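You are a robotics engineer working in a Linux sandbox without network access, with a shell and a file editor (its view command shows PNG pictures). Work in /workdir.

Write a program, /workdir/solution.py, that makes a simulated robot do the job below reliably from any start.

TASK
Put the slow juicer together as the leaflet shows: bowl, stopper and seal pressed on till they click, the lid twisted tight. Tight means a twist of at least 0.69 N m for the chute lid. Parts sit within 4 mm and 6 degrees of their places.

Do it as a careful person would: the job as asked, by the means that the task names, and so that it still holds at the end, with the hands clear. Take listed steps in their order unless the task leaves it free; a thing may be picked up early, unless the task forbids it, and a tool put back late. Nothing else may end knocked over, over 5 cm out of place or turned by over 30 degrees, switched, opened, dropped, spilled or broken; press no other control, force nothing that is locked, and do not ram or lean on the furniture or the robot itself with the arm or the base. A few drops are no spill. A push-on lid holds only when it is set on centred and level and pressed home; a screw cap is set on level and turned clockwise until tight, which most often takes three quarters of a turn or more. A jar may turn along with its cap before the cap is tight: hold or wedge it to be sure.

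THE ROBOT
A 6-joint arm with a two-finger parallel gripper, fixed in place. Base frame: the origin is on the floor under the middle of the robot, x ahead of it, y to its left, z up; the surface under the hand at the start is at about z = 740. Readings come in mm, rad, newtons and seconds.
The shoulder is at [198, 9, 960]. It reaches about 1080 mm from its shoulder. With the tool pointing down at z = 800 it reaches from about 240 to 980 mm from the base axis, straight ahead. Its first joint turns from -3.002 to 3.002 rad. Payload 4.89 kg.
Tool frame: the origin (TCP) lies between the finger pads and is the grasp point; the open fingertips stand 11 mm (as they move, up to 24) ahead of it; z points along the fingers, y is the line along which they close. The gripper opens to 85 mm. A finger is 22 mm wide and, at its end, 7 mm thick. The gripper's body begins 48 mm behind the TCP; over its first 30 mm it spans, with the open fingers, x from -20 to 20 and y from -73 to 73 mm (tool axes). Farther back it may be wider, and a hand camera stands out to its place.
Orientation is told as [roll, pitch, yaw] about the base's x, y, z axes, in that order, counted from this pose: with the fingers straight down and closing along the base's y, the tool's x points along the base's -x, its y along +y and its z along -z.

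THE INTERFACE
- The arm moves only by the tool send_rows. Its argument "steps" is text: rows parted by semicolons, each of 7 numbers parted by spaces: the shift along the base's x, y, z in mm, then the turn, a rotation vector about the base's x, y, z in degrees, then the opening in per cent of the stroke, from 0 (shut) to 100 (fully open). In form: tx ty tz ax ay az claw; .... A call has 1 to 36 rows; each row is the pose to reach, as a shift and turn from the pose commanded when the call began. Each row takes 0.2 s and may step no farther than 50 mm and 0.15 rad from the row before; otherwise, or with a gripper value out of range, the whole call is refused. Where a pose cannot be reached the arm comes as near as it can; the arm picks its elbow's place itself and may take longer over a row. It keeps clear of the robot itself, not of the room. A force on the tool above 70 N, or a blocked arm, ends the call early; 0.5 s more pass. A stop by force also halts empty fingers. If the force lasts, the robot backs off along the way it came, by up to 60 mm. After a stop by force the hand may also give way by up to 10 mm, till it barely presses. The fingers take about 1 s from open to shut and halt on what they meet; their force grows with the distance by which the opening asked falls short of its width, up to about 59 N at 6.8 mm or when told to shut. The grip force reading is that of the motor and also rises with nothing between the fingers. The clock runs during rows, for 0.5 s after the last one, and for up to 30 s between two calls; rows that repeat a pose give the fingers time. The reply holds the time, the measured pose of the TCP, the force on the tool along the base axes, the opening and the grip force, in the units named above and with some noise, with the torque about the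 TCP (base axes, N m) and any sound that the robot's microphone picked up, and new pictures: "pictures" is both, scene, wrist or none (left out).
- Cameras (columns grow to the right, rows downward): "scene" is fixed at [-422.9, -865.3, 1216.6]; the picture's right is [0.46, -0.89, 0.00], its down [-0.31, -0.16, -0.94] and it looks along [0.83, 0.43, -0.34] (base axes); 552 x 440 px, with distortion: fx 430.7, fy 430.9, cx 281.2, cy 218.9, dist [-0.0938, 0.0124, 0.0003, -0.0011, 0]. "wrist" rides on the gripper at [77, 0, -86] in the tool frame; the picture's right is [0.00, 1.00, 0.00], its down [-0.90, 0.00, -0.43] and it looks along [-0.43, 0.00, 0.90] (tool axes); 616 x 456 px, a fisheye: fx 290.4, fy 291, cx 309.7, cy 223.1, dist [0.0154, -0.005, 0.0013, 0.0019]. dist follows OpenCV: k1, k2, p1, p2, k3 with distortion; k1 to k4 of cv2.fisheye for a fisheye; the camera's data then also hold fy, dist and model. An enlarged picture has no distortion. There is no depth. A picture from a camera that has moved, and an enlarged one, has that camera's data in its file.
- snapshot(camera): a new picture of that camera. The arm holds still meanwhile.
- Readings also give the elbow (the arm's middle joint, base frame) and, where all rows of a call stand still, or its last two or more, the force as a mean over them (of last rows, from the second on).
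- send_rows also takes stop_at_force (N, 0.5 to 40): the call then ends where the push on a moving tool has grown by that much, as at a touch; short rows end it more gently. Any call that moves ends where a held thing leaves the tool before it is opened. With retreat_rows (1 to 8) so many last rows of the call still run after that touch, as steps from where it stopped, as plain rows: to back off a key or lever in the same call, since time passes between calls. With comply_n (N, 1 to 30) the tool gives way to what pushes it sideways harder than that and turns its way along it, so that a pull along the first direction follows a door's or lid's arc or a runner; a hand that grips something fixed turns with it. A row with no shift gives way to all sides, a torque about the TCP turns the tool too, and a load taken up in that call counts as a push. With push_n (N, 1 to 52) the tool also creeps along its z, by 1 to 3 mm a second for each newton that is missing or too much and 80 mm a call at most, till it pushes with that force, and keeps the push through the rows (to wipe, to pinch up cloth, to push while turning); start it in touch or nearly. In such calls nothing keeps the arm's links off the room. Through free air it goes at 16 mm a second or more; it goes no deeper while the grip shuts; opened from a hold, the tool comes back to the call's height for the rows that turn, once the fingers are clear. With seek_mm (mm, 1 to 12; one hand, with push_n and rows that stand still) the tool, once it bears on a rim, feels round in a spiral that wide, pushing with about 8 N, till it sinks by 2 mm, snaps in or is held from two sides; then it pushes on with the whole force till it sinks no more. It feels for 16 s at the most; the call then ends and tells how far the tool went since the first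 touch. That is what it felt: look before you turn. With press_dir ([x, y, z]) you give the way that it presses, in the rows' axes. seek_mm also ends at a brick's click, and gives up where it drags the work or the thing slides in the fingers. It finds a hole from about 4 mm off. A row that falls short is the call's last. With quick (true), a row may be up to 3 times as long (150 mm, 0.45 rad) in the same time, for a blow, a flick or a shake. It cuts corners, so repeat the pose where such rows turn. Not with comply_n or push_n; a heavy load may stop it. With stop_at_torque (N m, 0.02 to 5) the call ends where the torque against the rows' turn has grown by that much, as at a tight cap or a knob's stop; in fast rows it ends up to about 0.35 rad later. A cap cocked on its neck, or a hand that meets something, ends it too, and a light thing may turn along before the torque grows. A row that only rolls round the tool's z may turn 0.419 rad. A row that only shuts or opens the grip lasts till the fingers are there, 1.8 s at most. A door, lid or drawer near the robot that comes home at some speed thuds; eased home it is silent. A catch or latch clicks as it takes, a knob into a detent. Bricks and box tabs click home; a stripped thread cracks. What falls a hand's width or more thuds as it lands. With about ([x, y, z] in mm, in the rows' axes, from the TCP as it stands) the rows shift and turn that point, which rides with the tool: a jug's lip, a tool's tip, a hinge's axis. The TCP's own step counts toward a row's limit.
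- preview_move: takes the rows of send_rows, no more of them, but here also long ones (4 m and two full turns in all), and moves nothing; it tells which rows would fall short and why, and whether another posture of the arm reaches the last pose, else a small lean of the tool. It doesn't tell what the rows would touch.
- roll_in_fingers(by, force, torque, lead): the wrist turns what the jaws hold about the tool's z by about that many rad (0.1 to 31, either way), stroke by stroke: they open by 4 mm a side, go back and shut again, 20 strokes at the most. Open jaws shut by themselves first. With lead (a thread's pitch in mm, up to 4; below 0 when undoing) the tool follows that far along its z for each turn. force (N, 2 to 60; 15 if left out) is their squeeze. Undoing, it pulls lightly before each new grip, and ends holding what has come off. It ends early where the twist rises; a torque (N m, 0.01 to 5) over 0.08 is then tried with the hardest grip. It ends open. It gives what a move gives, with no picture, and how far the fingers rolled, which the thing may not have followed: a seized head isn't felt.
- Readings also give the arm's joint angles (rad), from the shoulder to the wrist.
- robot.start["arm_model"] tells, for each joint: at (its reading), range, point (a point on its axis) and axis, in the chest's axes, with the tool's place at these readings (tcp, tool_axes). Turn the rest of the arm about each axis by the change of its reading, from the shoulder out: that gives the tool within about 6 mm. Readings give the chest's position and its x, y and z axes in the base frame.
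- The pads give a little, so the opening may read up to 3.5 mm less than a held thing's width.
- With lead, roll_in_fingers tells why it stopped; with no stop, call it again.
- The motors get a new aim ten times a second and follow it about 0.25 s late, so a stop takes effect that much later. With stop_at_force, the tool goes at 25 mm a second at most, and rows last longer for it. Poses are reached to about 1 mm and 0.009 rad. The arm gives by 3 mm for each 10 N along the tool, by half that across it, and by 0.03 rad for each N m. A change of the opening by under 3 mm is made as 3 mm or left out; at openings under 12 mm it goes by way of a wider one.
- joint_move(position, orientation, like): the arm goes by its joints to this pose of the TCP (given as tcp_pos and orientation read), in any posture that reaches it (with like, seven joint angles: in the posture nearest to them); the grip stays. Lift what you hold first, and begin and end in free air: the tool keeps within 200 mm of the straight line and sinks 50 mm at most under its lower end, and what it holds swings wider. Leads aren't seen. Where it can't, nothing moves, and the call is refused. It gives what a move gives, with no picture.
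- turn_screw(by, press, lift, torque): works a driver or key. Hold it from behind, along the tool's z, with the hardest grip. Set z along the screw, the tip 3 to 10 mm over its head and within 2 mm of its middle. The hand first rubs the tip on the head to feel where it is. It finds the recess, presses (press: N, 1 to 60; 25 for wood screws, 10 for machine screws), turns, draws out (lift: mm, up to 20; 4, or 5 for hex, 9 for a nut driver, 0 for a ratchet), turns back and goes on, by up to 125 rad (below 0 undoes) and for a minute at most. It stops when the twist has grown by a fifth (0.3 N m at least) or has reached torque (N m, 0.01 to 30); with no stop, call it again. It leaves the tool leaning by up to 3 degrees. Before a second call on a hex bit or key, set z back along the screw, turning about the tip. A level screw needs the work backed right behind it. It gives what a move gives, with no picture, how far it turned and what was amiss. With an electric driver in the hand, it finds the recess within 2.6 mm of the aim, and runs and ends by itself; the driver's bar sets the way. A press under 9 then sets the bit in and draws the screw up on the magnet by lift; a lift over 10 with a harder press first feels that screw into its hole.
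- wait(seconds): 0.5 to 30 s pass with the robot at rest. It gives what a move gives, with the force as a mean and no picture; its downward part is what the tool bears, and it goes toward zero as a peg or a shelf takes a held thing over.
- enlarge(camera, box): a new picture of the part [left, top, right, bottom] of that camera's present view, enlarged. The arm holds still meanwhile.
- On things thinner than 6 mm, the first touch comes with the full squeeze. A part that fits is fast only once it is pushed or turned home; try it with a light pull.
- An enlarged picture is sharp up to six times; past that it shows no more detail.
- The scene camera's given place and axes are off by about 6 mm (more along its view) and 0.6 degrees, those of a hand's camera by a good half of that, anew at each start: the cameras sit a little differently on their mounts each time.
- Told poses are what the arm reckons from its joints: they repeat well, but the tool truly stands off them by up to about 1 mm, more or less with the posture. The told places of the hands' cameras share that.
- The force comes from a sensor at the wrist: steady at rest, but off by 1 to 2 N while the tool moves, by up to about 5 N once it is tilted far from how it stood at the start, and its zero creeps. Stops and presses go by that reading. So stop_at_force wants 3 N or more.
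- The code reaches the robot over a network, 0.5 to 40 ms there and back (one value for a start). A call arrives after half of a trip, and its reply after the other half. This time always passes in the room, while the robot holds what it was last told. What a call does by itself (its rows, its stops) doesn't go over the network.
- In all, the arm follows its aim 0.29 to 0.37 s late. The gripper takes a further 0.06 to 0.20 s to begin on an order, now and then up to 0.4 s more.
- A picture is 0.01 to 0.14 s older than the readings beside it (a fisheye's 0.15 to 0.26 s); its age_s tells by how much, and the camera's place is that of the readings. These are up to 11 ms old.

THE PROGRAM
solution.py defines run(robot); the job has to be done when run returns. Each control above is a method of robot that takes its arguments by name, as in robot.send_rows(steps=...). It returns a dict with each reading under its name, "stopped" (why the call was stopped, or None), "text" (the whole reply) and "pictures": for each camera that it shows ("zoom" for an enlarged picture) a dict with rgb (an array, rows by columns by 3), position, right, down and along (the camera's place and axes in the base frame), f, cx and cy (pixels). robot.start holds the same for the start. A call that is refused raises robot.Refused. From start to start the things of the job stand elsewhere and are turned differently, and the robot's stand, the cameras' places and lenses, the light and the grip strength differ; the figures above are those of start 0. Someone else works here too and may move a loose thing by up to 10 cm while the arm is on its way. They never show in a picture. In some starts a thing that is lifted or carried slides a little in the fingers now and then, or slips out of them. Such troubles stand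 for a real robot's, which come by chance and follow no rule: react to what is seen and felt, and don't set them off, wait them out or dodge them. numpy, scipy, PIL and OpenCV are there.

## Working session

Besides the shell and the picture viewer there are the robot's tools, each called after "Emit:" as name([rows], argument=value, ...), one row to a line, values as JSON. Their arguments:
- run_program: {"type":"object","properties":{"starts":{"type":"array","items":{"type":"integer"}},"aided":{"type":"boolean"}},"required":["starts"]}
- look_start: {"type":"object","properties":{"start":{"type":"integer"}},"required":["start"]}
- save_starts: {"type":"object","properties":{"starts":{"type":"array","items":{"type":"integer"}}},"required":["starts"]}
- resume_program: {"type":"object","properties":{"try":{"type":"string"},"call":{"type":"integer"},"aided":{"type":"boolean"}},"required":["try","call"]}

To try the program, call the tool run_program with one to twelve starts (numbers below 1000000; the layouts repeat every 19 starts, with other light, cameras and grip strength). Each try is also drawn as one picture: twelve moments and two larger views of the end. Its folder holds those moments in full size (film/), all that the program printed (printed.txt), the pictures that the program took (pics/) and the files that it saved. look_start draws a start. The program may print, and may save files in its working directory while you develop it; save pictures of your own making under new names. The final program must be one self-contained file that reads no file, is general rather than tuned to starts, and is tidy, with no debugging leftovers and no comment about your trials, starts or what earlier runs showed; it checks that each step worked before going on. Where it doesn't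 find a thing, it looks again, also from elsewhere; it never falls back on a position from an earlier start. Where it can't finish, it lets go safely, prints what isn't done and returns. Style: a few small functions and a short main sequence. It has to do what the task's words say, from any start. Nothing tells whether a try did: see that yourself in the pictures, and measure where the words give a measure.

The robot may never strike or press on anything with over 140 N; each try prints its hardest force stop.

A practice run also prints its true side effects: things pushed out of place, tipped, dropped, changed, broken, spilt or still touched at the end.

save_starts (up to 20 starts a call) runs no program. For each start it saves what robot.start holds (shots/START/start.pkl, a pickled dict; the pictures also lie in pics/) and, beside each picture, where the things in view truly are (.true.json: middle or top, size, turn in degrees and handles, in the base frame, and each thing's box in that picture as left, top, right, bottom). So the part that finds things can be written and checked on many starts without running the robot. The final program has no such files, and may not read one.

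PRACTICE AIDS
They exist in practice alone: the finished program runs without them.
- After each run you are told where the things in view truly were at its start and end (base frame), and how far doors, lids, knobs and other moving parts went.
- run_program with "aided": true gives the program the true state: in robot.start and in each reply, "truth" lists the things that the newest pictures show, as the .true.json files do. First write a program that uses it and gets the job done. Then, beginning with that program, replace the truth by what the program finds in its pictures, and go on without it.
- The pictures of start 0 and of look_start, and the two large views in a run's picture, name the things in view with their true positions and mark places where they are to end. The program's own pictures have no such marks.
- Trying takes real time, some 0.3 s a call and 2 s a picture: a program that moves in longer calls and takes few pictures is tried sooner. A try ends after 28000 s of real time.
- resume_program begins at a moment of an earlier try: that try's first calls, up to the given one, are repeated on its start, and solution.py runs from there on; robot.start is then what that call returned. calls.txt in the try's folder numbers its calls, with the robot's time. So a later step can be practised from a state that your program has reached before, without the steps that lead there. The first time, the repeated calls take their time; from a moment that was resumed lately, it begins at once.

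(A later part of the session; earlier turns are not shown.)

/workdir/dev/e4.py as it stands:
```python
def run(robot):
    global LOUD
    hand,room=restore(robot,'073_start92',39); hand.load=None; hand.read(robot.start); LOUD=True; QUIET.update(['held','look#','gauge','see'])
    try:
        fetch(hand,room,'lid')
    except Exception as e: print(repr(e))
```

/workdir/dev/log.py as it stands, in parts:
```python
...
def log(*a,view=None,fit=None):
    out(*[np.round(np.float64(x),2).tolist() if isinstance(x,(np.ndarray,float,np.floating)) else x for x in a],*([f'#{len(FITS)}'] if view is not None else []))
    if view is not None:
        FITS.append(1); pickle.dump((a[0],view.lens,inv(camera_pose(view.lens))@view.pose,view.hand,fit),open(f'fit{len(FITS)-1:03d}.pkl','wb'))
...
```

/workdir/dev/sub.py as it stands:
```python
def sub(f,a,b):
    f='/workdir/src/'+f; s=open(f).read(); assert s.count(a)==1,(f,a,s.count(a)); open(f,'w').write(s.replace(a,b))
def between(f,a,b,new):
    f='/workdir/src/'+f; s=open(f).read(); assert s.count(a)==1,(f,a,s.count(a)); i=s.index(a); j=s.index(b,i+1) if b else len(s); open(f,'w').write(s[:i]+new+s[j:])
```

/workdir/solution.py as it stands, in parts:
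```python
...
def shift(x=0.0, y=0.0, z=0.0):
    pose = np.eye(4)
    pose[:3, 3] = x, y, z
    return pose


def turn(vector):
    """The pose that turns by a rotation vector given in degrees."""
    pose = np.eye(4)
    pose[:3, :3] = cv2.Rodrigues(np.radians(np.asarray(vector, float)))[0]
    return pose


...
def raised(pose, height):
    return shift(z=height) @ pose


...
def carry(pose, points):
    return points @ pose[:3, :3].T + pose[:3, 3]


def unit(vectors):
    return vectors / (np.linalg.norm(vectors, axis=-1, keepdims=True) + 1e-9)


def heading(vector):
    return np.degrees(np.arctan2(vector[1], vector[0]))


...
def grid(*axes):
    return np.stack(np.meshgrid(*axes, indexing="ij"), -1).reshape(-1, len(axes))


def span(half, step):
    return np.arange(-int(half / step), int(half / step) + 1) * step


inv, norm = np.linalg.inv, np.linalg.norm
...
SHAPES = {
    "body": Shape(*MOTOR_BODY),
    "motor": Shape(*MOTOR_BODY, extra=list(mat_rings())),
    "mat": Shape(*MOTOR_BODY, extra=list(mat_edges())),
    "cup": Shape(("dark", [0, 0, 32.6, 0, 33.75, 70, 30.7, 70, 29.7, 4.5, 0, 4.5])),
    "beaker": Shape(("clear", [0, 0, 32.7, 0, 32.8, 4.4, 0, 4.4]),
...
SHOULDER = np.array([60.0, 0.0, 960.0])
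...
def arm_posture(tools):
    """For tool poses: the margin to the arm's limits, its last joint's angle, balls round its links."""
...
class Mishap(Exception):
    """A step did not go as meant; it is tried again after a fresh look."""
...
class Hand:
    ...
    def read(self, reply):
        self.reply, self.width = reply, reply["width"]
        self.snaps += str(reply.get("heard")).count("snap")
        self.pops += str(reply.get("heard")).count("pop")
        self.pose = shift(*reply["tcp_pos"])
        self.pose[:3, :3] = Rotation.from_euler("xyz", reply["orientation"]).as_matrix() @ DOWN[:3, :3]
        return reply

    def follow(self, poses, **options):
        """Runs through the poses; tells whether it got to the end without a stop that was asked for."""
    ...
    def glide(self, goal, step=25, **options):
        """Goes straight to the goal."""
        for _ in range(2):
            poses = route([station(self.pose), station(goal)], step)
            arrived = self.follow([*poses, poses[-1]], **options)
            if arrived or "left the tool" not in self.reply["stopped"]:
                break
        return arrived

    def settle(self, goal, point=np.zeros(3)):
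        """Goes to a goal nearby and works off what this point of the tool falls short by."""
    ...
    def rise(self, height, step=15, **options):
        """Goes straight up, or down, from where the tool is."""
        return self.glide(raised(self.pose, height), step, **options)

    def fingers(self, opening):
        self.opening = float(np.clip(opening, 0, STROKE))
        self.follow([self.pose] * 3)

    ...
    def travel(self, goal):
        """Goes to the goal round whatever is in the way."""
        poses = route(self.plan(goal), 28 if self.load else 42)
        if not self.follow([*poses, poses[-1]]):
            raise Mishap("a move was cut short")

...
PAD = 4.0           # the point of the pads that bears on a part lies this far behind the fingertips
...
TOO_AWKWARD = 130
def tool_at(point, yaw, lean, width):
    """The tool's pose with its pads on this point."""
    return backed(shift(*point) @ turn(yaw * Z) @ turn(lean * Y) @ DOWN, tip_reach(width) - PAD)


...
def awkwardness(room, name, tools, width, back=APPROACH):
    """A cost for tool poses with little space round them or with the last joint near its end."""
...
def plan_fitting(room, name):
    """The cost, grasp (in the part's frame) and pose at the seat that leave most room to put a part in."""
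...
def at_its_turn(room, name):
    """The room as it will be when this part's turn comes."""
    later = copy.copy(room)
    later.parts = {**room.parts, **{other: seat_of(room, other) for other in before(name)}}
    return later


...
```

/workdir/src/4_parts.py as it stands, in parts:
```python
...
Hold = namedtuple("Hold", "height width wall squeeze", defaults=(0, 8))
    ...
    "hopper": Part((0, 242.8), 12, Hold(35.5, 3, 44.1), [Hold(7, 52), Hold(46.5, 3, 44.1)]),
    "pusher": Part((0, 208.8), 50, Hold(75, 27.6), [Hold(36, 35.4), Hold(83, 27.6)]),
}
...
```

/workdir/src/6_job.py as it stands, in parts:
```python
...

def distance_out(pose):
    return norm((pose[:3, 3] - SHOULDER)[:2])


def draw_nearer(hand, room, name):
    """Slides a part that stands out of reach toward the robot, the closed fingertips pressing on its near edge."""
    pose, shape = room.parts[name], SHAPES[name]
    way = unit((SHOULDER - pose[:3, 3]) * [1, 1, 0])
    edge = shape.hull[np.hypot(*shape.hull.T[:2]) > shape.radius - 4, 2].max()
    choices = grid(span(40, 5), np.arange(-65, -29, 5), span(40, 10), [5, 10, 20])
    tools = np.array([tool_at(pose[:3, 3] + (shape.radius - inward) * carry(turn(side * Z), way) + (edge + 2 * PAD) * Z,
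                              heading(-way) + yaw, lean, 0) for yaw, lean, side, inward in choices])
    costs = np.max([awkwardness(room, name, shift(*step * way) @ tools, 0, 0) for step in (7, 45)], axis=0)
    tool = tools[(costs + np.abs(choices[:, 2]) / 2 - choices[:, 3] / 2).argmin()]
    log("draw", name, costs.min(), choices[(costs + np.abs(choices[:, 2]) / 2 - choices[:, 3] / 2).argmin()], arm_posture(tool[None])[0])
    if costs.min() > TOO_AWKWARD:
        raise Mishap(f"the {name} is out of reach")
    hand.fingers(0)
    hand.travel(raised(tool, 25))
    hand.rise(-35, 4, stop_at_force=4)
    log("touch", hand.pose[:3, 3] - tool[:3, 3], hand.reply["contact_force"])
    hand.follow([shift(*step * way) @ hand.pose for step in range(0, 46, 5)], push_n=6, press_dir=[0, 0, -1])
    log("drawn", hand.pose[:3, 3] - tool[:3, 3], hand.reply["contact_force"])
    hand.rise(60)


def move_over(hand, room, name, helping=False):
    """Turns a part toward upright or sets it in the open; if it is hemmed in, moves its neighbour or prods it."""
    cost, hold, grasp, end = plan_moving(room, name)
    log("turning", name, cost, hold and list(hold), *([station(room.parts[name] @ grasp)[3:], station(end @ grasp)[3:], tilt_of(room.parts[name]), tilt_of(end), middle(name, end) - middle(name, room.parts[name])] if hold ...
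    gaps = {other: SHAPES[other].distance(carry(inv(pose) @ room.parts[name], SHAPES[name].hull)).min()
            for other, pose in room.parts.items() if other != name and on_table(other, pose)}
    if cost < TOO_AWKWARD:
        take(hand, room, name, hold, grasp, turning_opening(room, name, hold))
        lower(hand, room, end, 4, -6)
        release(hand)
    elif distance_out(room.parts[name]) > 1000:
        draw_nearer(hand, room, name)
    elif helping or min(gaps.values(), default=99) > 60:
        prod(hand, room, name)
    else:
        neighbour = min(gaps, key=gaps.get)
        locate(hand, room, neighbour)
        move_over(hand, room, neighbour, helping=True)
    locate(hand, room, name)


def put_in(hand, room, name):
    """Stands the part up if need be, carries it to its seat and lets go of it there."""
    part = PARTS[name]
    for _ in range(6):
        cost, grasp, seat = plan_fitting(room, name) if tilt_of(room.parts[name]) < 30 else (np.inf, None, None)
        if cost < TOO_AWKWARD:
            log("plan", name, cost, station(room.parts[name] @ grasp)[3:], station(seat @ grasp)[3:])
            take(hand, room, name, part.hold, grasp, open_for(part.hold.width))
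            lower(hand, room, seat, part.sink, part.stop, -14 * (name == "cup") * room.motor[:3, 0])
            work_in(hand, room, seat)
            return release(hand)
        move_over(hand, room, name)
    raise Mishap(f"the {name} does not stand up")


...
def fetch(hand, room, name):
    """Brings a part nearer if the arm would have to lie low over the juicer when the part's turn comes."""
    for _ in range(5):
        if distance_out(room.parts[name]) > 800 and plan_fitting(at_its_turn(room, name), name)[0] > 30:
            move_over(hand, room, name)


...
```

Emit:
resume_program(try="073_start92", call=39)

```text
start 92: the program ran to its end; ended at 238 s after 27 calls; force stops 0; side effects: none; picture: runs/077_start92/film.png
truly, at the start (base frame, mm): 
truly, at the end (base frame, mm): 
turning lid inf None
draw lid 21.49 [-15.0, -50.0, -20.0, 5.0] -4.64
touch [0.81, 0.09, 1.3] [-0.3, -1.4, -1.8]
drawn [-38.59, 22.09, -29.1] [-0.1, -1.5, -1.8]
look lid table_fits [0.55, 0.54, 0.51] [-320.05, 334.66, 48.5] 0.0 #0
turning lid inf None
draw lid 19.3 [-15.0, -50.0, -20.0, 5.0] -5.36
touch [0.38, 0.23, 0.8] [-0.2, -1.3, -2.1]
drawn [-38.92, 22.43, -28.2] [-0.3, -1.9, -1.7]
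look lid tumbled_fits [0.52, 0.5, 0.48] [-319.89, 335.68, 48.5] 0.0 #2
turning lid inf None
draw lid 19.71 [-15.0, -50.0, -20.0, 5.0] -6.3
touch [-0.44, -0.16, 1.0] [-0.5, -1.5, -1.5]
drawn [-38.74, 21.34, -31.0] [-0.1, -1.4, -2.3]
look lid table_fits [0.54, 0.54, 0.49] [-319.7, 338.02, 48.5] 0.0 #4
turning lid inf None
draw lid 363.32 [-20.0, -55.0, 0.0, 5.0] -6.09
Mishap('the lid is out of reach')
```

```bash
cd /workdir; python3 - <<'E'
exec(open('dev/sub.py').read())
between('6_job.py','def draw_nearer','def move_over','''def draw_nearer(hand, room, name):
    """Slides a part that stands out of reach toward the robot, the closed fingertips pressing on its near edge."""
    pose, shape = room.parts[name], SHAPES[name]
    way = unit((SHOULDER - pose[:3, 3]) * [1, 1, 0])
    edge = carry(pose, (shape.hull[norm(shape.hull[:, :2], axis=1) > shape.radius - 4, 2].max() + 2 * PAD) * Z)
    choices = grid(span(40, 5), np.arange(-65, -29, 5), span(40, 10), [10, 15, 22], [20, 50])
    tools = np.array([tool_at(edge + (shape.radius - inward) * carry(turn(side * Z), way), heading(-way) + yaw, lean, 0)
                      for yaw, lean, side, inward, _ in choices])
    ends = np.array([shift(*length * way) @ tool for length, tool in zip(choices[:, 4], tools)])
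    costs = np.max([awkwardness(room, name, at, 0, 0) for at in (shift(*7 * way) @ tools, ends)], axis=0)
    best = (costs + np.abs(choices[:, 2]) / 2 - choices[:, 3] - choices[:, 4]).argmin()
    log("draw", name, costs[best], choices[best], arm_posture(tools[best][None])[0])
    if costs[best] > TOO_AWKWARD:
        raise Mishap(f"the {name} is out of reach")
    hand.fingers(0)
    hand.travel(raised(tools[best], 25))
    hand.settle(raised(tools[best], 25))
    hand.rise(-35, 4, stop_at_force=4)
    log("touch", hand.pose[:3, 3] - tools[best][:3, 3], hand.reply["contact_force"])
    hand.follow([shift(*step * way) @ hand.pose for step in np.arange(0, choices[best, 4] + 1, 2.5)],
                push_n=6, press_dir=[0, 0, -1])
    log("drawn", hand.pose[:3, 3] - tools[best][:3, 3], hand.reply["contact_force"])
    hand.rise(60)


''')
sub('6_job.py',"""    for _ in range(5):
        if distance_out""","""    for _ in range(6):
        if distance_out""")
E
./build.sh dev/log.py dev/e4.py; grep -n -A3 "def move_over" solution.py; grep -c "def move_over" solution.py
```

```text
1504:def move_over(hand, room, name, helping=False):
1505-    """Turns a part toward upright or sets it in the open; if it is hemmed in, moves its neighbour or prods it."""
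1506-    cost, hold, grasp, end = plan_moving(room, name)
1507-    log("turning", name, cost, hold and list(hold), *([station(room.parts[name] @ grasp)[3:], station(end @ grasp)[3:], tilt_of(room.parts[name]), tilt_of(end), middle(name, end) - middle(name, room.parts[name])] if hold else []))
1
```

Emit:
resume_program(try="073_start92", call=39)

```text
start 92: the program ran to its end; ended at 193 s after 20 calls; force stops 0; side effects: none; picture: runs/078_start92/film.png
truly, at the start (base frame, mm): 
truly, at the end (base frame, mm): 
turning lid inf None
draw lid 45.62 [-15.0, -50.0, -10.0, 10.0, 20.0] -6.41
touch [0.03, -0.38, 3.0] [-0.2, -1.9, -0.7]
drawn [-17.07, 10.72, 1.3] [0.2, 1.1, 4.8]
look lid table_fits [0.56, 0.55, 0.52] [-323.18, 332.76, 48.5] 0.0 #0
turning lid inf None
draw lid 19.34 [-15.0, -50.0, -10.0, 10.0, 20.0] -6.13
touch [0.36, -0.55, 2.9] [-0.3, -1.7, -1.2]
drawn [-16.44, 10.55, 1.7] [0.1, 0.7, 5.1]
look lid tumbled_fits [0.52, 0.51, 0.48] [-346.07, 347.59, 48.5] 0.0 #2
turning lid inf None
draw lid 52160.03 [-5.0, -65.0, 0.0, 22.0, 50.0] -25.68
Mishap('the lid is out of reach')
```

```bash
cd /workdir; python3 - <<'E'
exec(open('dev/sub.py').read())
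between('6_job.py','def distance_out','def move_over','')
sub('6_job.py',"""    elif distance_out(room.parts[name]) > 1000:
        draw_nearer(hand, room, name)
""","")
sub('6_job.py',"""    for _ in range(6):
        if distance_out(room.parts[name]) > 800 and plan_fitting(at_its_turn(room, name), name)[0] > 30:
""","""    for _ in range(2):
        far = norm((room.parts[name][:3, 3] - SHOULDER)[:2]) > 800
        if far and plan_fitting(at_its_turn(room, name), name)[0] > 30:
""")
E
./build.sh dev/log.py dev/e3.py; grep -n "distance_out\|draw_nearer" solution.py; cat dev/e3.py; cat dev/lg.sh
```

```text
_run=run
def run(robot):
    try: _run(Count(robot))
    except Exception as e: print('CRASH',repr(e)); out(traceback.format_exc())
#!/bin/bash
# usage: lg.sh 058_0 PATTERN [n]
grep -v -E "held|look#|survey |checkp|motor|push |twist " /workdir/runs/${1/_/_start}/log.txt | awk -v p="$2" '$0~p{f=1} f' | head -${3:-20} | sed 's/, /,/g; s/  */ /g' | cut -c1-190
```

Emit:
run_program(starts=[304,305,306,307,308,309,310,311,312,313,314,315])

```text
start 304: the program ran to its end; ended at 1086 s after 485 calls; force stops 0; side effects: none; picture: runs/079_start304/film.png
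truly, at the start (base frame, mm): 
truly, at the end (base frame, mm): juice beaker middle [326.0, -581.0, 784.0], turned -3.0 degrees; pulp cup middle [467.0, -438.0, 784.0], turned -169.0 degrees; froth sieve middle [326.0, -579.0, 819.0], turned -159.0 degrees; wiper frame middle [396.0, -510.0, 892.0], turned -125.0 degrees; strainer basket middle [396.0, -510.0, 899.0], turned -134.0 degrees; auger middle [396.0, -510.0, 906.0], turned 45.0 degrees; hopper middle [397.0, -509.0, 1005.0], turned 149.0 degrees; pusher middle [396.0, -510.0, 994.0], turned 26.0 degrees; juicer bowl middle [395.0, -510.0, 881.0], turned -135.0 degrees; spout stopper middle [336.0, -569.0, 881.0], turned -147.0 degrees; chute lid middle [396.0, -509.0, 946.0], turned -9.0 degrees; juicer motor middle [396.0, -509.0, 821.0], turned -135.0 degrees
The juicer is put together.

start 305: the program ran to its end; ended at 951 s after 458 calls; force stops 0; side effects: none; picture: runs/079_start305/film.png
truly, at the start (base frame, mm): 
truly, at the end (base frame, mm): juice beaker middle [466.0, -510.0, 784.0], turned 140.0 degrees; pulp cup middle [607.0, -368.0, 784.0], turned -150.0 degrees; froth sieve middle [466.0, -511.0, 819.0], turned 126.0 degrees; wiper frame middle [538.0, -438.0, 892.0], turned -114.0 degrees; strainer basket middle [537.0, -439.0, 899.0], turned -170.0 degrees; auger middle [537.0, -439.0, 906.0], turned 45.0 degrees; hopper middle [538.0, -439.0, 1005.0], turned 166.0 degrees; pusher middle [537.0, -439.0, 994.0], turned 59.0 degrees; juicer bowl middle [536.0, -439.0, 881.0], turned -135.0 degrees; spout stopper middle [477.0, -499.0, 881.0], turned -161.0 degrees; chute lid middle [537.0, -438.0, 946.0], turned -64.0 degrees; juicer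 motor middle [537.0, -438.0, 821.0], turned -135.0 degrees
The juicer is put together.

start 306: the program ran to its end; ended at 1696 s after 671 calls; force stops 0; side effects: none; picture: runs/079_start306/film.png
truly, at the start (base frame, mm): juice beaker middle [171.0, -641.0, 775.0], turned 93.0 degrees; pulp cup middle [539.0, -252.0, 775.0], turned -158.0 degrees; froth sieve middle [265.0, -562.0, 754.0], turned -54.0 degrees; wiper frame middle [267.0, -738.0, 770.0], turned -13.0 degrees; strainer basket middle [437.0, -795.0, 776.0], turned -38.0 degrees; auger middle [476.0, -358.0, 770.0], turned -97.0 degrees; hopper middle [659.0, -614.0, 762.0], turned 95.0 degrees; pusher middle [580.0, -710.0, 785.0], turned 63.0 degrees; juicer bowl middle [703.0, -339.0, 766.0], turned -59.0 degrees; spout stopper middle [317.0, -442.0, 754.0], turned 47.0 degrees; shaft seal middle [393.0, -411.0, 747.0], turned -3.0 degrees; chute lid middle [891.0, -522.0, 789.0], turned -10.0 degrees
truly, at the end (base frame, mm): juice beaker middle [431.0, -615.0, 784.0], turned -148.0 degrees; pulp cup middle [573.0, -474.0, 784.0], turned 141.0 degrees; froth sieve middle [431.0, -615.0, 819.0], turned -73.0 degrees; wiper frame middle [503.0, -545.0, 892.0], turned 20.0 degrees; strainer basket middle [502.0, -545.0, 899.0], turned -25.0 degrees; auger middle [502.0, -545.0, 906.0], turned -135.0 degrees; hopper middle [503.0, -544.0, 1005.0], turned 41.0 degrees; pusher middle [502.0, -546.0, 994.0], turned 35.0 degrees; juicer bowl middle [501.0, -545.0, 881.0], turned -135.0 degrees; spout stopper middle [442.0, -605.0, 881.0], turned -112.0 degrees; shaft seal middle [502.0, -545.0, 869.0], turned -9.0 degrees; chute lid middle [502.0, -545.0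, 946.0], turned -111.0 degrees; juicer motor middle [502.0, -545.0, 821.0], turned -135.0 degrees
cup: the cup has left the fingers
pusher: the pusher has left the fingers
pusher: the fingers have missed the pusher
pusher: the fingers have missed the pusher
pusher: the fingers have missed the pusher
pusher: the fingers have missed the pusher
The juicer is put together.

start 307: the program ran to its end; ended at 1007 s after 464 calls; force stops 0; side effects: none; picture: runs/079_start307/film.png
truly, at the start (base frame, mm): juice beaker middle [604.0, -381.0, 775.0], turned -5.0 degrees; pulp cup middle [652.0, 267.0, 775.0], turned 43.0 degrees; froth sieve middle [619.0, -221.0, 754.0], turned -64.0 degrees; wiper frame middle [727.0, -362.0, 770.0], turned -70.0 degrees; strainer basket middle [897.0, -277.0, 776.0], turned 11.0 degrees; auger middle [664.0, 54.0, 770.0], turned 154.0 degrees; hopper middle [947.0, -27.0, 762.0], turned 163.0 degrees; pusher middle [942.0, -172.0, 785.0], turned 78.0 degrees; juicer bowl middle [832.0, 220.0, 766.0], turned 16.0 degrees; spout stopper middle [691.0, -128.0, 754.0], turned 97.0 degrees; shaft seal middle [576.0, 83.0, 747.0], turned -102.0 degrees; chute lid middle [1038.0, 241.0, 789.0], turned 171.0 degrees
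truly, at the end (base frame, mm): juice beaker middle [790.0, -129.0, 784.0], turned 114.0 degrees; pulp cup middle [790.0, 71.0, 784.0], turned -60.0 degrees; froth sieve middle [791.0, -129.0, 819.0], turned -85.0 degrees; wiper frame middle [790.0, -29.0, 892.0], turned -40.0 degrees; strainer basket middle [790.0, -29.0, 899.0], turned 26.0 degrees; auger middle [790.0, -30.0, 906.0], turned 91.0 degrees; hopper middle [790.0, -30.0, 1005.0], turned 8.0 degrees; pusher middle [790.0, -30.0, 994.0], turned 35.0 degrees; juicer bowl middle [790.0, -31.0, 881.0], turned -90.0 degrees; spout stopper middle [790.0, -115.0, 881.0], turned -145.0 degrees; chute lid middle [790.0, -30.0, 946.0], turned 53.0 degrees; juicer motor middle [790.0, -30.0, 821.0], turned -90.0 degrees
The juicer is put together.

start 308: the program ran to its end; ended at 1059 s after 502 calls; force stops 0; side effects: none; picture: runs/079_start308/film.png
truly, at the start (base frame, mm): juice beaker middle [271.0, -563.0, 775.0], turned -120.0 degrees; pulp cup middle [646.0, -120.0, 775.0], turned -19.0 degrees; froth sieve middle [384.0, -466.0, 754.0], turned -138.0 degrees; wiper frame middle [409.0, -635.0, 770.0], turned -130.0 degrees; strainer basket middle [481.0, -760.0, 776.0], turned -11.0 degrees; auger middle [536.0, -295.0, 770.0], turned -58.0 degrees; hopper middle [704.0, -566.0, 762.0], turned 77.0 degrees; pusher middle [595.0, -656.0, 785.0], turned -159.0 degrees; juicer bowl middle [726.0, -289.0, 766.0], turned 141.0 degrees; spout stopper middle [420.0, -386.0, 754.0], turned 17.0 degrees; shaft seal middle [332.0, -394.0, 747.0], turned -153.0 degrees; chute lid middle [935.0, -543.0, 789.0], turned 78.0 degrees; juicer motor middle [573.0, -474.0,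 821.0], turned -135.0 degrees
truly, at the end (base frame, mm): juice beaker middle [503.0, -546.0, 784.0], turned -13.0 degrees; pulp cup middle [644.0, -403.0, 784.0], turned -127.0 degrees; froth sieve middle [504.0, -547.0, 819.0], turned -169.0 degrees; wiper frame middle [573.0, -474.0, 892.0], turned -113.0 degrees; strainer basket middle [573.0, -475.0, 899.0], turned 4.0 degrees; auger middle [573.0, -474.0, 906.0], turned -134.0 degrees; hopper middle [574.0, -474.0, 1005.0], turned 0.0 degrees; pusher middle [573.0, -474.0, 994.0], turned 127.0 degrees; juicer bowl middle [572.0, -475.0, 881.0], turned -135.0 degrees; spout stopper middle [513.0, -534.0, 881.0], turned -94.0 degrees; chute lid middle [573.0, -474.0, 946.0], turned -32.0 degrees; juicer motor middle [573.0, -474.0, 821.0], turned -135.0 degrees
lid: the lid has left the fingers
The juicer is put together.

start 309: the program ran to its end; ended at 1035 s after 488 calls; force stops 0; side effects: none; picture: runs/079_start309/film.png
truly, at the start (base frame, mm): juice beaker middle [276.0, -543.0, 775.0], turned 11.0 degrees; pulp cup middle [630.0, -194.0, 775.0], turned 101.0 degrees; froth sieve middle [322.0, -407.0, 754.0], turned 113.0 degrees; wiper frame middle [346.0, -697.0, 770.0], turned -63.0 degrees; strainer basket middle [503.0, -737.0, 776.0], turned 161.0 degrees; auger middle [553.0, -267.0, 770.0], turned -20.0 degrees; hopper middle [727.0, -509.0, 762.0], turned -111.0 degrees; pusher middle [656.0, -606.0, 785.0], turned -39.0 degrees; juicer bowl middle [775.0, -292.0, 766.0], turned -57.0 degrees; spout stopper middle [415.0, -575.0, 754.0], turned 15.0 degrees; shaft seal middle [480.0, -423.0, 747.0], turned 146.0 degrees; chute lid middle [940.0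, -544.0, 789.0], turned 156.0 degrees
truly, at the end (base frame, mm): juice beaker middle [502.0, -545.0, 784.0], turned 114.0 degrees; pulp cup middle [643.0, -403.0, 784.0], turned -2.0 degrees; froth sieve middle [501.0, -546.0, 819.0], turned 86.0 degrees; wiper frame middle [573.0, -475.0, 892.0], turned -34.0 degrees; strainer basket middle [573.0, -475.0, 899.0], turned 175.0 degrees; auger middle [573.0, -474.0, 906.0], turned 44.0 degrees; hopper middle [573.0, -474.0, 1005.0], turned 131.0 degrees; pusher middle [573.0, -475.0, 994.0], turned -159.0 degrees; juicer bowl middle [572.0, -475.0, 881.0], turned -135.0 degrees; spout stopper middle [512.0, -534.0, 881.0], turned 174.0 degrees; chute lid middle [573.0, -474.0, 946.0], turned 19.0 degrees; juicer motor middle [573.0, -474.0, 821.0], turned -135.0 degrees
The juicer is put together.

start 310: the program ran to its end; ended at 952 s after 453 calls; force stops 0; side effects: none; picture: runs/079_start310/film.png
truly, at the start (base frame, mm): juice beaker middle [226.0, -620.0, 775.0], turned -37.0 degrees; pulp cup middle [637.0, -394.0, 775.0], turned -120.0 degrees; froth sieve middle [300.0, -552.0, 754.0], turned 106.0 degrees; wiper frame middle [267.0, -762.0, 770.0], turned -55.0 degrees; strainer basket middle [354.0, -879.0, 776.0], turned 94.0 degrees; auger middle [440.0, -447.0, 770.0], turned -142.0 degrees; hopper middle [611.0, -659.0, 762.0], turned 56.0 degrees; pusher middle [421.0, -759.0, 785.0], turned -58.0 degrees; juicer bowl middle [716.0, -310.0, 766.0], turned -44.0 degrees; spout stopper middle [359.0, -478.0, 754.0], turned 33.0 degrees; shaft seal middle [517.0, -361.0, 747.0], turned -151.0 degrees; chute lid middle [800.0, -524.0, 789.0], turned 92.0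 degrees
truly, at the end (base frame, mm): juice beaker middle [431.0, -616.0, 784.0], turned 83.0 degrees; pulp cup middle [573.0, -474.0, 784.0], turned 148.0 degrees; froth sieve middle [430.0, -617.0, 819.0], turned 76.0 degrees; wiper frame middle [503.0, -545.0, 892.0], turned -26.0 degrees; strainer basket middle [502.0, -546.0, 899.0], turned 156.0 degrees; auger middle [502.0, -544.0, 906.0], turned -135.0 degrees; hopper middle [502.0, -545.0, 1005.0], turned 105.0 degrees; pusher middle [502.0, -545.0, 994.0], turned -43.0 degrees; juicer bowl middle [501.0, -545.0, 881.0], turned -135.0 degrees; spout stopper middle [442.0, -605.0, 881.0], turned -114.0 degrees; chute lid middle [502.0, -545.0, 946.0], turned -9.0 degrees; juicer motor middle [502.0, -545.0, 821.0], turned -135.0 degrees
The juicer is put together.

start 311: the program ran to its end; ended at 1023 s after 490 calls; force stops 0; side effects: none; picture: runs/079_start311/film.png
truly, at the start (base frame, mm): juice beaker middle [189.0, -607.0, 775.0], turned -160.0 degrees; pulp cup middle [591.0, -215.0, 775.0], turned 65.0 degrees; froth sieve middle [314.0, -519.0, 754.0], turned -129.0 degrees; wiper frame middle [282.0, -732.0, 770.0], turned 3.0 degrees; strainer basket middle [479.0, -783.0, 776.0], turned 154.0 degrees; auger middle [519.0, -357.0, 770.0], turned 3.0 degrees; hopper middle [656.0, -597.0, 762.0], turned -147.0 degrees; pusher middle [561.0, -658.0, 785.0], turned 16.0 degrees; juicer bowl middle [724.0, -367.0, 766.0], turned 127.0 degrees; spout stopper middle [386.0, -450.0, 754.0], turned 37.0 degrees; shaft seal middle [444.0, -401.0, 747.0], turned 145.0 degrees; chute lid middle [861.0, -541.0, 789.0], turned -41.0 degrees; filter lid middle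 [67.0, -1015.0, 929.0], turned -135.0 degrees; grit sieve middle [67.0, -1015.0, 906.0], turned -135.0 degrees; new cartridge middle [67.0, -1015.0, 850.0], turned -135.0 degrees; water filter middle [57.0, -1004.0, 826.0], turned -135.0 degrees
truly, at the end (base frame, mm): juice beaker middle [431.0, -615.0, 784.0], turned -38.0 degrees; pulp cup middle [572.0, -475.0, 784.0], turned -37.0 degrees; froth sieve middle [430.0, -616.0, 819.0], turned -159.0 degrees; wiper frame middle [502.0, -545.0, 892.0], turned 19.0 degrees; strainer basket middle [502.0, -546.0, 899.0], turned 156.0 degrees; auger middle [502.0, -545.0, 906.0], turned 45.0 degrees; hopper middle [502.0, -545.0, 1005.0], turned 136.0 degrees; pusher middle [502.0, -546.0, 994.0], turned -91.0 degrees; juicer bowl middle [501.0, -545.0, 881.0], turned -135.0 degrees; spout stopper middle [442.0, -605.0, 881.0], turned -150.0 degrees; chute lid middle [502.0, -545.0, 946.0], turned -143.0 degrees; juicer motor middle [502.0, -545.0, 821.0], turned -135.0 degrees
auger: the auger has left the fingers
The juicer is put together.

start 312: the program ran to its end; ended at 1059 s after 499 calls; force stops 0; side effects: none; picture: runs/079_start312/film.png
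truly, at the start (base frame, mm): juice beaker middle [194.0, -462.0, 775.0], turned 141.0 degrees; pulp cup middle [649.0, -87.0, 775.0], turned -97.0 degrees; froth sieve middle [339.0, -324.0, 754.0], turned 127.0 degrees; wiper frame middle [357.0, -515.0, 770.0], turned -176.0 degrees; strainer basket middle [470.0, -621.0, 776.0], turned 172.0 degrees; auger middle [434.0, -224.0, 770.0], turned -138.0 degrees; hopper middle [697.0, -437.0, 762.0], turned -32.0 degrees; pusher middle [544.0, -523.0, 785.0], turned -35.0 degrees; juicer bowl middle [757.0, -231.0, 766.0], turned -64.0 degrees; spout stopper middle [380.0, -263.0, 754.0], turned 68.0 degrees; shaft seal middle [523.0, -175.0, 747.0], turned 141.0 degrees; chute lid middle [938.0, -398.0, 789.0], turned -120.0 degrees; juicer motor middle [537.0, -368.0, 821.0], turned -135.0 degrees
truly, at the end (base frame, mm): juice beaker middle [466.0, -440.0, 784.0], turned -99.0 degrees; pulp cup middle [608.0, -298.0, 784.0], turned 146.0 degrees; froth sieve middle [466.0, -440.0, 819.0], turned 94.0 degrees; wiper frame middle [538.0, -369.0, 892.0], turned -161.0 degrees; strainer basket middle [537.0, -368.0, 899.0], turned -147.0 degrees; auger middle [538.0, -368.0, 906.0], turned -135.0 degrees; hopper middle [538.0, -369.0, 1005.0], turned 14.0 degrees; pusher middle [537.0, -369.0, 994.0], turned -108.0 degrees; juicer bowl middle [537.0, -369.0, 881.0], turned -135.0 degrees; spout stopper middle [477.0, -428.0, 881.0], turned -155.0 degrees; shaft seal middle [537.0, -368.0, 869.0], turned 119.0 degrees; chute lid middle [537.0, -368.0, 946.0], turned 137.0 degrees; juicer motor middle [537.0, -368.0, 821.0], turned -135.0 degrees
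basket: the basket has left the fingers
auger: the auger has left the fingers
The juicer is put together.

start 313: the program ran to its end; ended at 1053 s after 509 calls; force stops 0; side effects: none; picture: runs/079_start313/film.png
truly, at the start (base frame, mm): juice beaker middle [19.0, -614.0, 775.0], turned 82.0 degrees; pulp cup middle [419.0, -179.0, 775.0], turned 123.0 degrees; froth sieve middle [93.0, -512.0, 754.0], turned -150.0 degrees; wiper frame middle [192.0, -651.0, 770.0], turned -60.0 degrees; strainer basket middle [268.0, -786.0, 776.0], turned -142.0 degrees; auger middle [311.0, -368.0, 770.0], turned 75.0 degrees; hopper middle [452.0, -580.0, 762.0], turned -94.0 degrees; pusher middle [316.0, -689.0, 785.0], turned 28.0 degrees; juicer bowl middle [573.0, -295.0, 766.0], turned -37.0 degrees; spout stopper middle [172.0, -487.0, 754.0], turned 40.0 degrees; shaft seal middle [324.0, -262.0, 747.0], turned 24.0 degrees; chute lid middle [733.0, -565.0, 789.0], turned 40.0 degrees; juicer motor middle [361.0, -474.0, 821.0], turned -135.0 degrees
truly, at the end (base frame, mm): juice beaker middle [291.0, -545.0, 784.0], turned -130.0 degrees; pulp cup middle [432.0, -402.0, 784.0], turned 32.0 degrees; froth sieve middle [291.0, -546.0, 819.0], turned -156.0 degrees; wiper frame middle [361.0, -474.0, 892.0], turned -33.0 degrees; strainer basket middle [361.0, -474.0, 899.0], turned -129.0 degrees; auger middle [361.0, -474.0, 906.0], turned 45.0 degrees; hopper middle [360.0, -474.0, 1005.0], turned 22.0 degrees; pusher middle [361.0, -474.0, 994.0], turned 26.0 degrees; juicer bowl middle [360.0, -474.0, 881.0], turned -135.0 degrees; spout stopper middle [300.0, -534.0, 881.0], turned 163.0 degrees; chute lid middle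 [361.0, -474.0, 946.0], turned -31.0 degrees; juicer motor middle [361.0, -474.0, 821.0], turned -135.0 degrees
basket: the fingers met something at the basket
The juicer is put together.

start 314: the program ran to its end; ended at 974 s after 467 calls; force stops 0; side effects: none; picture: runs/079_start314/film.png
truly, at the start (base frame, mm): 
truly, at the end (base frame, mm): juice beaker middle [395.0, -510.0, 784.0], turned 128.0 degrees; pulp cup middle [538.0, -367.0, 784.0], turned -145.0 degrees; froth sieve middle [395.0, -510.0, 819.0], turned -129.0 degrees; wiper frame middle [467.0, -439.0, 892.0], turned -107.0 degrees; strainer basket middle [467.0, -438.0, 899.0], turned -27.0 degrees; auger middle [467.0, -439.0, 906.0], turned 46.0 degrees; hopper middle [467.0, -438.0, 1005.0], turned 86.0 degrees; pusher middle [467.0, -439.0, 994.0], turned 149.0 degrees; juicer bowl middle [466.0, -439.0, 881.0], turned -135.0 degrees; spout stopper middle [407.0, -499.0, 881.0], turned -134.0 degrees; chute lid middle [467.0, -438.0, 946.0], turned 28.0 degrees; juicer motor middle [467.0, -438.0, 821.0], turned -135.0 degrees
The juicer is put together.

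start 315: the program ran to its end; ended at 981 s after 481 calls; force stops 0; side effects: none; picture: runs/079_start315/film.png
truly, at the start (base frame, mm): 
truly, at the end (base frame, mm): juice beaker middle [467.0, -440.0, 784.0], turned -17.0 degrees; pulp cup middle [607.0, -297.0, 784.0], turned 119.0 degrees; froth sieve middle [467.0, -441.0, 819.0], turned 145.0 degrees; wiper frame middle [538.0, -368.0, 892.0], turned -110.0 degrees; strainer basket middle [538.0, -368.0, 899.0], turned 170.0 degrees; auger middle [538.0, -368.0, 906.0], turned -135.0 degrees; hopper middle [537.0, -368.0, 1005.0], turned -58.0 degrees; pusher middle [537.0, -368.0, 994.0], turned 172.0 degrees; juicer bowl middle [537.0, -368.0, 881.0], turned -135.0 degrees; spout stopper middle [477.0, -428.0, 881.0], turned -134.0 degrees; chute lid middle [537.0, -368.0, 946.0], turned -25.0 degrees; juicer motor middle [537.0, -368.0, 821.0], turned -135.0 degrees
cup: the cup is not where it was
The juicer is put together.
```

```bash
cd /workdir; for s in $(seq 304 315); do echo -n "$s: "; grep " twist " runs/079_start$s/log.txt | awk '{printf "%s/%s ", int($4), $5}' | cut -c1-260; echo; done; dev/lg.sh 079_306 "pusher has left" 70
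```

```text
304: 3/0.09 9/0.08 21/0.1 33/0.1 45/0.09 57/0.1 69/0.29 78/0.41 84/0.6 86/0.66 88/0.69 89/0.72 91/0.76 92/0.77 94/0.78 95/0.77 

305: 3/0.1 9/0.12 21/0.1 33/0.11 45/0.11 57/0.11 69/0.31 77/0.46 83/0.61 85/0.66 86/0.71 88/0.75 89/0.79 91/0.79 92/0.78 

306: 3/0.09 9/0.09 21/0.09 33/0.09 45/0.1 57/0.08 69/0.3 77/0.43 83/0.62 85/0.64 87/0.69 88/0.73 90/0.76 91/0.77 93/0.77 94/0.77 

307: 3/0.1 9/0.1 21/0.09 33/0.09 45/0.1 57/0.1 69/0.29 78/0.55 81/0.64 82/0.57 84/0.62 85/0.69 87/0.74 88/0.78 90/0.77 91/0.77 93/0.78 

308: 3/0.09 9/0.09 21/0.09 33/0.09 45/0.09 57/0.08 69/0.31 77/0.23 86/0.57 89/0.67 90/0.69 92/0.74 93/0.76 95/0.77 96/0.77 98/0.79 

309: 3/0.08 9/0.09 21/0.09 33/0.08 45/0.09 57/0.1 69/0.29 78/0.46 83/0.62 85/0.66 86/0.71 88/0.74 89/0.76 91/0.76 92/0.76 

310: 3/0.09 9/0.1 21/0.09 33/0.09 45/0.09 57/0.1 69/0.29 78/0.39 85/0.58 87/0.65 89/0.68 90/0.73 92/0.76 93/0.76 95/0.75 96/0.75 

311: 3/0.08 9/0.08 21/0.08 33/0.09 45/0.09 57/0.08 69/0.28 78/0.56 81/0.59 83/0.63 85/0.66 86/0.69 88/0.72 89/0.74 91/0.77 92/0.76 94/0.77 

312: 3/0.1 9/0.08 21/0.07 33/0.08 45/0.09 57/0.07 69/0.29 78/0.49 82/0.61 84/0.67 86/0.7 87/0.74 89/0.76 90/0.74 92/0.76 93/0.75 

313: 3/0.09 9/0.09 21/0.08 33/0.08 45/0.08 57/0.08 69/0.29 78/0.51 82/0.52 86/0.65 87/0.69 89/0.73 90/0.74 92/0.75 93/0.74 95/0.75 

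314: 3/0.1 9/0.1 21/0.09 33/0.11 45/0.1 57/0.1 69/0.31 77/0.56 80/0.63 82/0.67 83/0.73 85/0.76 86/0.76 88/0.76 89/0.76 

315: 3/0.09 9/0.08 21/0.08 33/0.09 45/0.08 57/0.1 69/0.29 78/0.51 82/0.62 84/0.65 85/0.7 87/0.75 88/0.77 90/0.76 91/0.76 93/0.77 

 459 908.3 pusher: the pusher has left the fingers
 463 919.0 tight 13.18 561 [515.6,-676.4,887.9] [615.7,-582.04,1023.34]
 466 942.8 look pusher tumbled_fits [0.47,0.47,0.44] [-3.33,146.22,22.5] 83.55 #118
 470 980.5 look hopper seat_fits [0.89,0.89,0.89] [-0.63,0.18,264.45] 0.33 #120
 470 980.5 turning pusher 30.93 [36,35.4,0,8] [20.14,-41.3,-167.9] [0.0,-45.0,-180.0] 83.55 83.55 [-296.86,-46.2,0.0]
 473 996.0 see pusher 0.41 [1.56,0.06,0.0] 0.29 #122
 478 1003.7 see pusher 0.43 [0.44,-0.61,0.0] 0.28 #123
 482 1007.6 gripped pusher 0.55 [-0.22,-0.42,0.0] [-0.0,0.0,-0.0] 46.8 41.1 #124
 483 1009.6 pusher: the fingers have missed the pusher
 490 1033.0 look pusher tumbled_fits [0.47,0.46,0.46] [-3.48,147.61,21.02] 82.16 #125
 494 1069.0 look hopper seat_fits [0.89,0.89,0.89] [-0.94,-0.01,264.65] 0.33 #127
 494 1069.0 turning pusher 29.04 [36,35.4,0,8] [26.02,-21.86,-167.35] [25.9,-4.57,-100.0] 82.16 83.55 [-297.95,-45.32,1.49]
 496 1088.7 see pusher 0.51 [0.87,1.2,0.0] 0.5 #129
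 499 1094.3 see pusher 0.37 [0.04,-0.23,0.0] 0.09 #130
 505 1100.6 gripped pusher 0.48 [0.05,-0.1,0.0] [-0.22,-0.2,-0.46] 35.5 41.1 #131
 507 1102.3 gauge pusher 0.48 0.48 0.52 [-0.0,0.0,0.0] [-0.0,0.0,0.0] 35.5 #132
 509 1111.1 gauge pusher 0.48 0.48 0.57 [0.0,-0.0,0.0] [-0.0,-0.0,-0.0] 35.5 #133
 511 1114.3 lowered [1.2,0.59,0.05] [1.0,0.8,1.2] True
 517 1126.2 look pusher tumbled_fits [0.42,0.42,0.4] [242.46,-31.25,22.5] 83.55 #134
 517 1126.2 turning pusher 9.01 [36,35.4,0,8] [-23.45,3.94,-99.54] [0.0,-59.78,-180.0] 83.55 0.0 [2.63,0.85,21.25]
 519 1161.3 see pusher 0.45 [0.04,0.32,0.0] 0.18 #136
 523 1167.8 see pusher 0.24 [0.79,-0.2,0.0] 0.34 #137
 529 1173.8 gripped pusher 0.71 [0.06,-0.39,0.0] [-0.37,-0.46,-1.36] 46.4 42.0 #138
 530 1175.5 pusher: the fingers have missed the pusher
 536 1187.1 look pusher tumbled_fits [0.44,0.44,0.44] [241.82,-31.03,21.75] 81.72 #139
 540 1224.1 look hopper seat_fits [0.9,0.9,0.9] [-0.86,0.04,264.39] 0.35 #141
 540 1224.1 turning pusher 16.57 [36,35.4,0,8] [-41.71,-0.11,-104.81] [-0.0,-40.86,-180.0] 81.72 0.0 [2.02,0.55,22.0]
 542 1255.3 see pusher 0.44 [0.22,0.15,0.0] 0.03 #143
 547 1263.0 see pusher 0.33 [1.68,-0.58,0.0] 0.06 #144
 552 1267.8 gripped pusher 0.83 [0.01,-0.36,0.0] [-1.31,-1.75,0.32] 45.2 42.2 #145
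 553 1269.8 pusher: the fingers have missed the pusher
 559 1282.2 look pusher tumbled_fits [0.4,0.39,0.38] [242.21,-29.28,22.5] 83.55 #146
 563 1318.0 look pusher tumbled_fits [0.39,0.39,0.39] [242.42,-28.91,21.25] 83.21 #148
 565 1347.6 wide pusher 0.42 [242.23,-30.22,22.5] #150
 569 1359.0 look pusher tumbled_fits [0.47,0.47,0.45] [242.57,-28.97,22.5] 83.55 #151
 573 1398.0 look hopper seat_fits [0.88,0.88,0.88] [-0.81,0.13,264.75] 0.16 #153
 573 1398.0 turning pusher 20.31 [36,35.4,0,8] [-27.47,-12.8,-107.35] [-0.0,-59.78,-180.0] 83.55 0.0 [1.1,2.55,21.25]
 575 1408.2 see pusher 0.43 [0.29,1.45,0.0] 0.12 #155
 579 1414.8 see pusher 0.2 [1.88,-0.98,0.0] 1.2 #156
 585 1421.0 gripped pusher 0.72 [1.01,-1.41,0.0] [-0.16,-0.38,-1.44] 46.4 42.0 #157
 586 1423.1 pusher: the fingers have missed the pusher
 592 1435.2 look pusher tumbled_fits [0.39,0.39,0.37] [242.4,-28.94,22.5] 83.55 #158
 596 1470.6 look pusher tumbled_fits [0.4,0.4,0.4] [242.27,-28.64,21.03] 83.06 #160
 598 1503.2 wide pusher 0.42 [242.45,-29.77,22.5] #162
 602 1514.4 look pusher tumbled_fits [0.46,0.46,0.43] [242.4,-28.41,22.5] 83.55 #163
 606 1553.2 look hopper seat_fits [0.86,0.86,0.83] [-0.78,0.08,264.25] 0.76 #165
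 606 1553.2 turning pusher 26.81 [83,27.6,0,8] [-25.23,-4.11,-104.32] [0.0,-59.78,-180.0] 83.55 0.0 [0.58,2.82,21.25]
 608 1563.3 see pusher 0.42 [0.05,1.5,0.0] 0.12 #167
 611 1568.9 see pusher 0.27 [1.88,1.09,0.0] 0.98 #168
 615 1573.6 gripped pusher 0.72 [1.44,0.99,0.0] [-0.82,-1.88,-1.93] 27.7 40.5 #169
 617 1575.3 gauge pusher 0.72 0.72 0.71 [0.0,-0.0,0.0] [0.0,0.0,-0.0] 27.7 #170
 619 1583.0 gauge pusher 0.72 0.72 0.74 [0.0,0.0,0.0] [-0.0,-0.0,-0.0] 27.7 #171
 622 1586.9 lowered [-0.39,-0.41,2.85] [-0.1,0.4,1.7] True
 628 1600.1 look pusher table_fits [0.73,0.73,0.69] [239.62,-31.26,43.75] 0.0 #172
 628 1600.1 plan pusher 0.15 [-0.0,-0.0,-76.42] [-0.0,-0.0,-60.24]
 630 1606.4 see pusher 0.69 [-0.17,0.73,0.0] 0.02 #174
 634 1612.9 see pusher 0.59 [0.0,-0.02,0.0] 0.0 #175
 637 1616.5 gripped pusher 0.69 [0.05,-0.26,0.0] [0.0,0.0,0.0] 27.7 41.1 #176
 639 1618.2 gauge pusher 0.69 0.66 0.73 [-0.49,-0.2,-0.15] [0.19,-0.52,-0.0] 27.7 #177
 641 1626.7 gauge pusher 0.73 0.7 0.67 [-0.43,0.01,0.32] [0.03,-0.31,-0.0] 27.7 #178
 643 1632.9 lowered [-0.63,-0.51,0.65] [1.8,0.1,1.0] True
 649 1643.9 look pusher seat_fits [0.63,0.63,0.62] [0.52,0.85,252.78] 0.26 #179
 653 1653.3 look cup seat_fits [0.83,0.83,0.47] [-99.37,-0.23,43.35] 0.33 #181
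 657 1666.9 look beaker seat_fits [0.58,0.58,0.46] [99.93,-0.37,43.71] 0.18 #183
 661 1674.1 look sieve seat_fits [0.81,0.81,0.81] [99.29,-0.01,78.44] 0.19 #185
 665 1683.0 look hopper seat_fits [0.92,0.92,0.92] [-0.81,0.1,264.54] 0.44 #187
 669 1690.3 look pusher seat_fits [0.66,0.66,0.66] [0.49,0.84,252.56] 0.47 #189
 669 1690.3 The juicer is put together.
```

```bash
cd /workdir; python3 - <<'E'
exec(open('dev/sub.py').read())
sub('4_parts.py',"[Hold(36, 35.4), Hold(83, 27.6)]","[Hold(30, 35.4), Hold(83, 27.6)]")
E
dev/lg.sh 073_111 "plan auger" 45; grep -c . runs/073_start111/calls.txt; grep checkp runs/073_start111/log.txt
```

```text
 362 758.1 plan auger 1.38 [0.09,0.58,-68.65] [-0.0,-0.0,-44.99]
 364 766.6 see auger 0.59 [-0.27,0.3,0.0] 0.62 #97
 367 772.1 see auger 0.61 [0.22,0.06,0.0] 0.75 #98
 374 779.3 gripped auger 0.55 [-0.53,-0.03,0.0] [0.0,-0.0,0.0] 14.0 41.3 #99
 376 781.0 gauge auger 0.55 0.55 0.57 [0.0,0.0,0.0] [-0.0,0.0,-0.0] 14.0 #100
 378 786.9 gauge auger 0.55 0.55 0.51 [0.0,0.0,-0.0] [0.0,-0.0,0.0] 14.0 #101
 384 798.2 lowered [-0.61,0.42,-1.36] [0.7,0.0,0.6] True
 390 809.3 look auger seat_fits [0.51,0.5,0.46] [-0.27,0.36,165.06] 0.68 #102
 390 809.3 plan lid 21.87 [-17.06,-16.88,-45.32] [-20.78,-12.0,-59.99]
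 392 818.0 see lid 0.69 [0.33,-0.3,0.0] 0.0 #104
 395 823.5 see lid 0.55 [0.11,0.24,0.0] 0.11 #105
 400 828.4 gripped lid 0.58 [-0.0,-0.66,0.0] [-0.0,0.0,-0.0] 44.0 47.4 #106
 402 830.2 gauge lid 0.58 0.58 0.53 [-0.0,0.0,-0.0] [0.0,-0.0,0.0] 44.0 #107
 404 836.6 gauge lid 0.58 0.58 0.52 [-0.0,-0.0,-0.0] [0.0,-0.0,0.0] 44.0 #108
 408 843.5 lowered [0.26,-0.56,4.68] [0.1,0.0,-1.1] False
 414 853.6 look lid seat_fits [0.6,0.6,0.6] [-0.01,0.14,208.44] 0.05 #109
 443 900.2 look lid seat_fits [0.6,0.6,0.51] [0.12,0.26,205.3] 0.15 #111
 443 900.2 plan hopper 0.32 [-0.0,-0.0,-30.01] [-0.0,-0.0,-59.99]
 445 908.2 see hopper 0.88 [-0.26,0.27,0.0] 0.01 #113
 448 913.6 see hopper 0.81 [0.02,0.39,0.0] 0.0 #114
 451 916.8 gripped hopper 0.85 [-0.54,0.98,0.0] [-0.0,-0.0,-0.0] 4.4 57.7 #115
 453 918.5 gauge hopper 0.85 0.85 0.86 [0.0,0.0,-0.0] [0.0,0.0,0.0] 4.4 #116
 455 925.3 gauge hopper 0.85 0.85 0.88 [-0.0,-0.0,0.0] [0.0,-0.0,0.0] 4.4 #117
 458 930.0 lowered [0.1,-0.04,0.46] [0.3,0.0,0.2] True
 464 940.4 look hopper seat_fits [0.9,0.89,0.89] [1.05,1.08,264.56] 0.7 #118
 468 947.3 look hopper seat_fits [0.9,0.9,0.9] [1.19,0.38,264.98] 0.38 #120
 468 947.3 plan pusher 15.27 [8.0,-13.85,30.01] [-13.85,-8.0,-59.99]
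 470 955.3 see pusher 0.77 [0.22,-0.34,0.0] 0.0 #122
 474 961.7 see pusher 0.69 [-0.61,0.06,0.0] 0.0 #123
 478 965.8 gripped pusher 0.69 [0.12,0.38,0.0] [0.0,0.0,0.0] 28.0 47.5 #124
 480 967.6 gauge pusher 0.69 0.63 0.71 [-1.17,0.02,-0.61] [-0.02,-1.4,0.0] 28.0 #125
 482 985.6 gauge pusher 0.71 0.71 0.68 [-0.0,0.0,-0.0] [-0.0,0.0,-0.0] 28.0 #126
 486 993.7 lowered [0.2,0.19,1.39] [-0.6,-0.1,0.5] True
 492 1004.2 look pusher seat_fits [0.74,0.73,0.73] [0.45,0.79,252.63] 0.24 #127
 496 1017.6 look cup seat_fits [0.81,0.81,0.49] [-99.6,0.6,43.31] 0.58 #129
 501 1039.8 look beaker seat_fits [0.62,0.62,0.46] [100.93,0.15,42.37] 1.48 #131
 505 1047.2 look sieve seat_fits [0.83,0.83,0.3] [102.83,0.19,78.32] 0.39 #133
 509 1056.1 look hopper seat_fits [0.89,0.89,0.89] [0.34,0.68,264.78] 0.51 #135
 513 1063.3 look pusher seat_fits [0.68,0.67,0.67] [0.66,0.67,252.55] 0.53 #137
 513 1063.3 The juicer is put together.
515
  27   56.0 == checkpoint survey 27
  29   91.0 == checkpoint mishap 29
  81  241.0 == checkpoint cup 81
 104  282.8 == checkpoint beaker 104
 132  328.1 == checkpoint sieve 132
 183  428.4 == checkpoint bowl 183
 275  600.5 == checkpoint stopper 275
 310  661.3 == checkpoint seal 310
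 334  702.5 == checkpoint frame 334
 358  748.5 == checkpoint basket 358
 390  809.3 == checkpoint auger 390
 443  900.2 == checkpoint lid 443
 464  940.4 == checkpoint hopper 464
 492 1004.2 == checkpoint pusher 492
```

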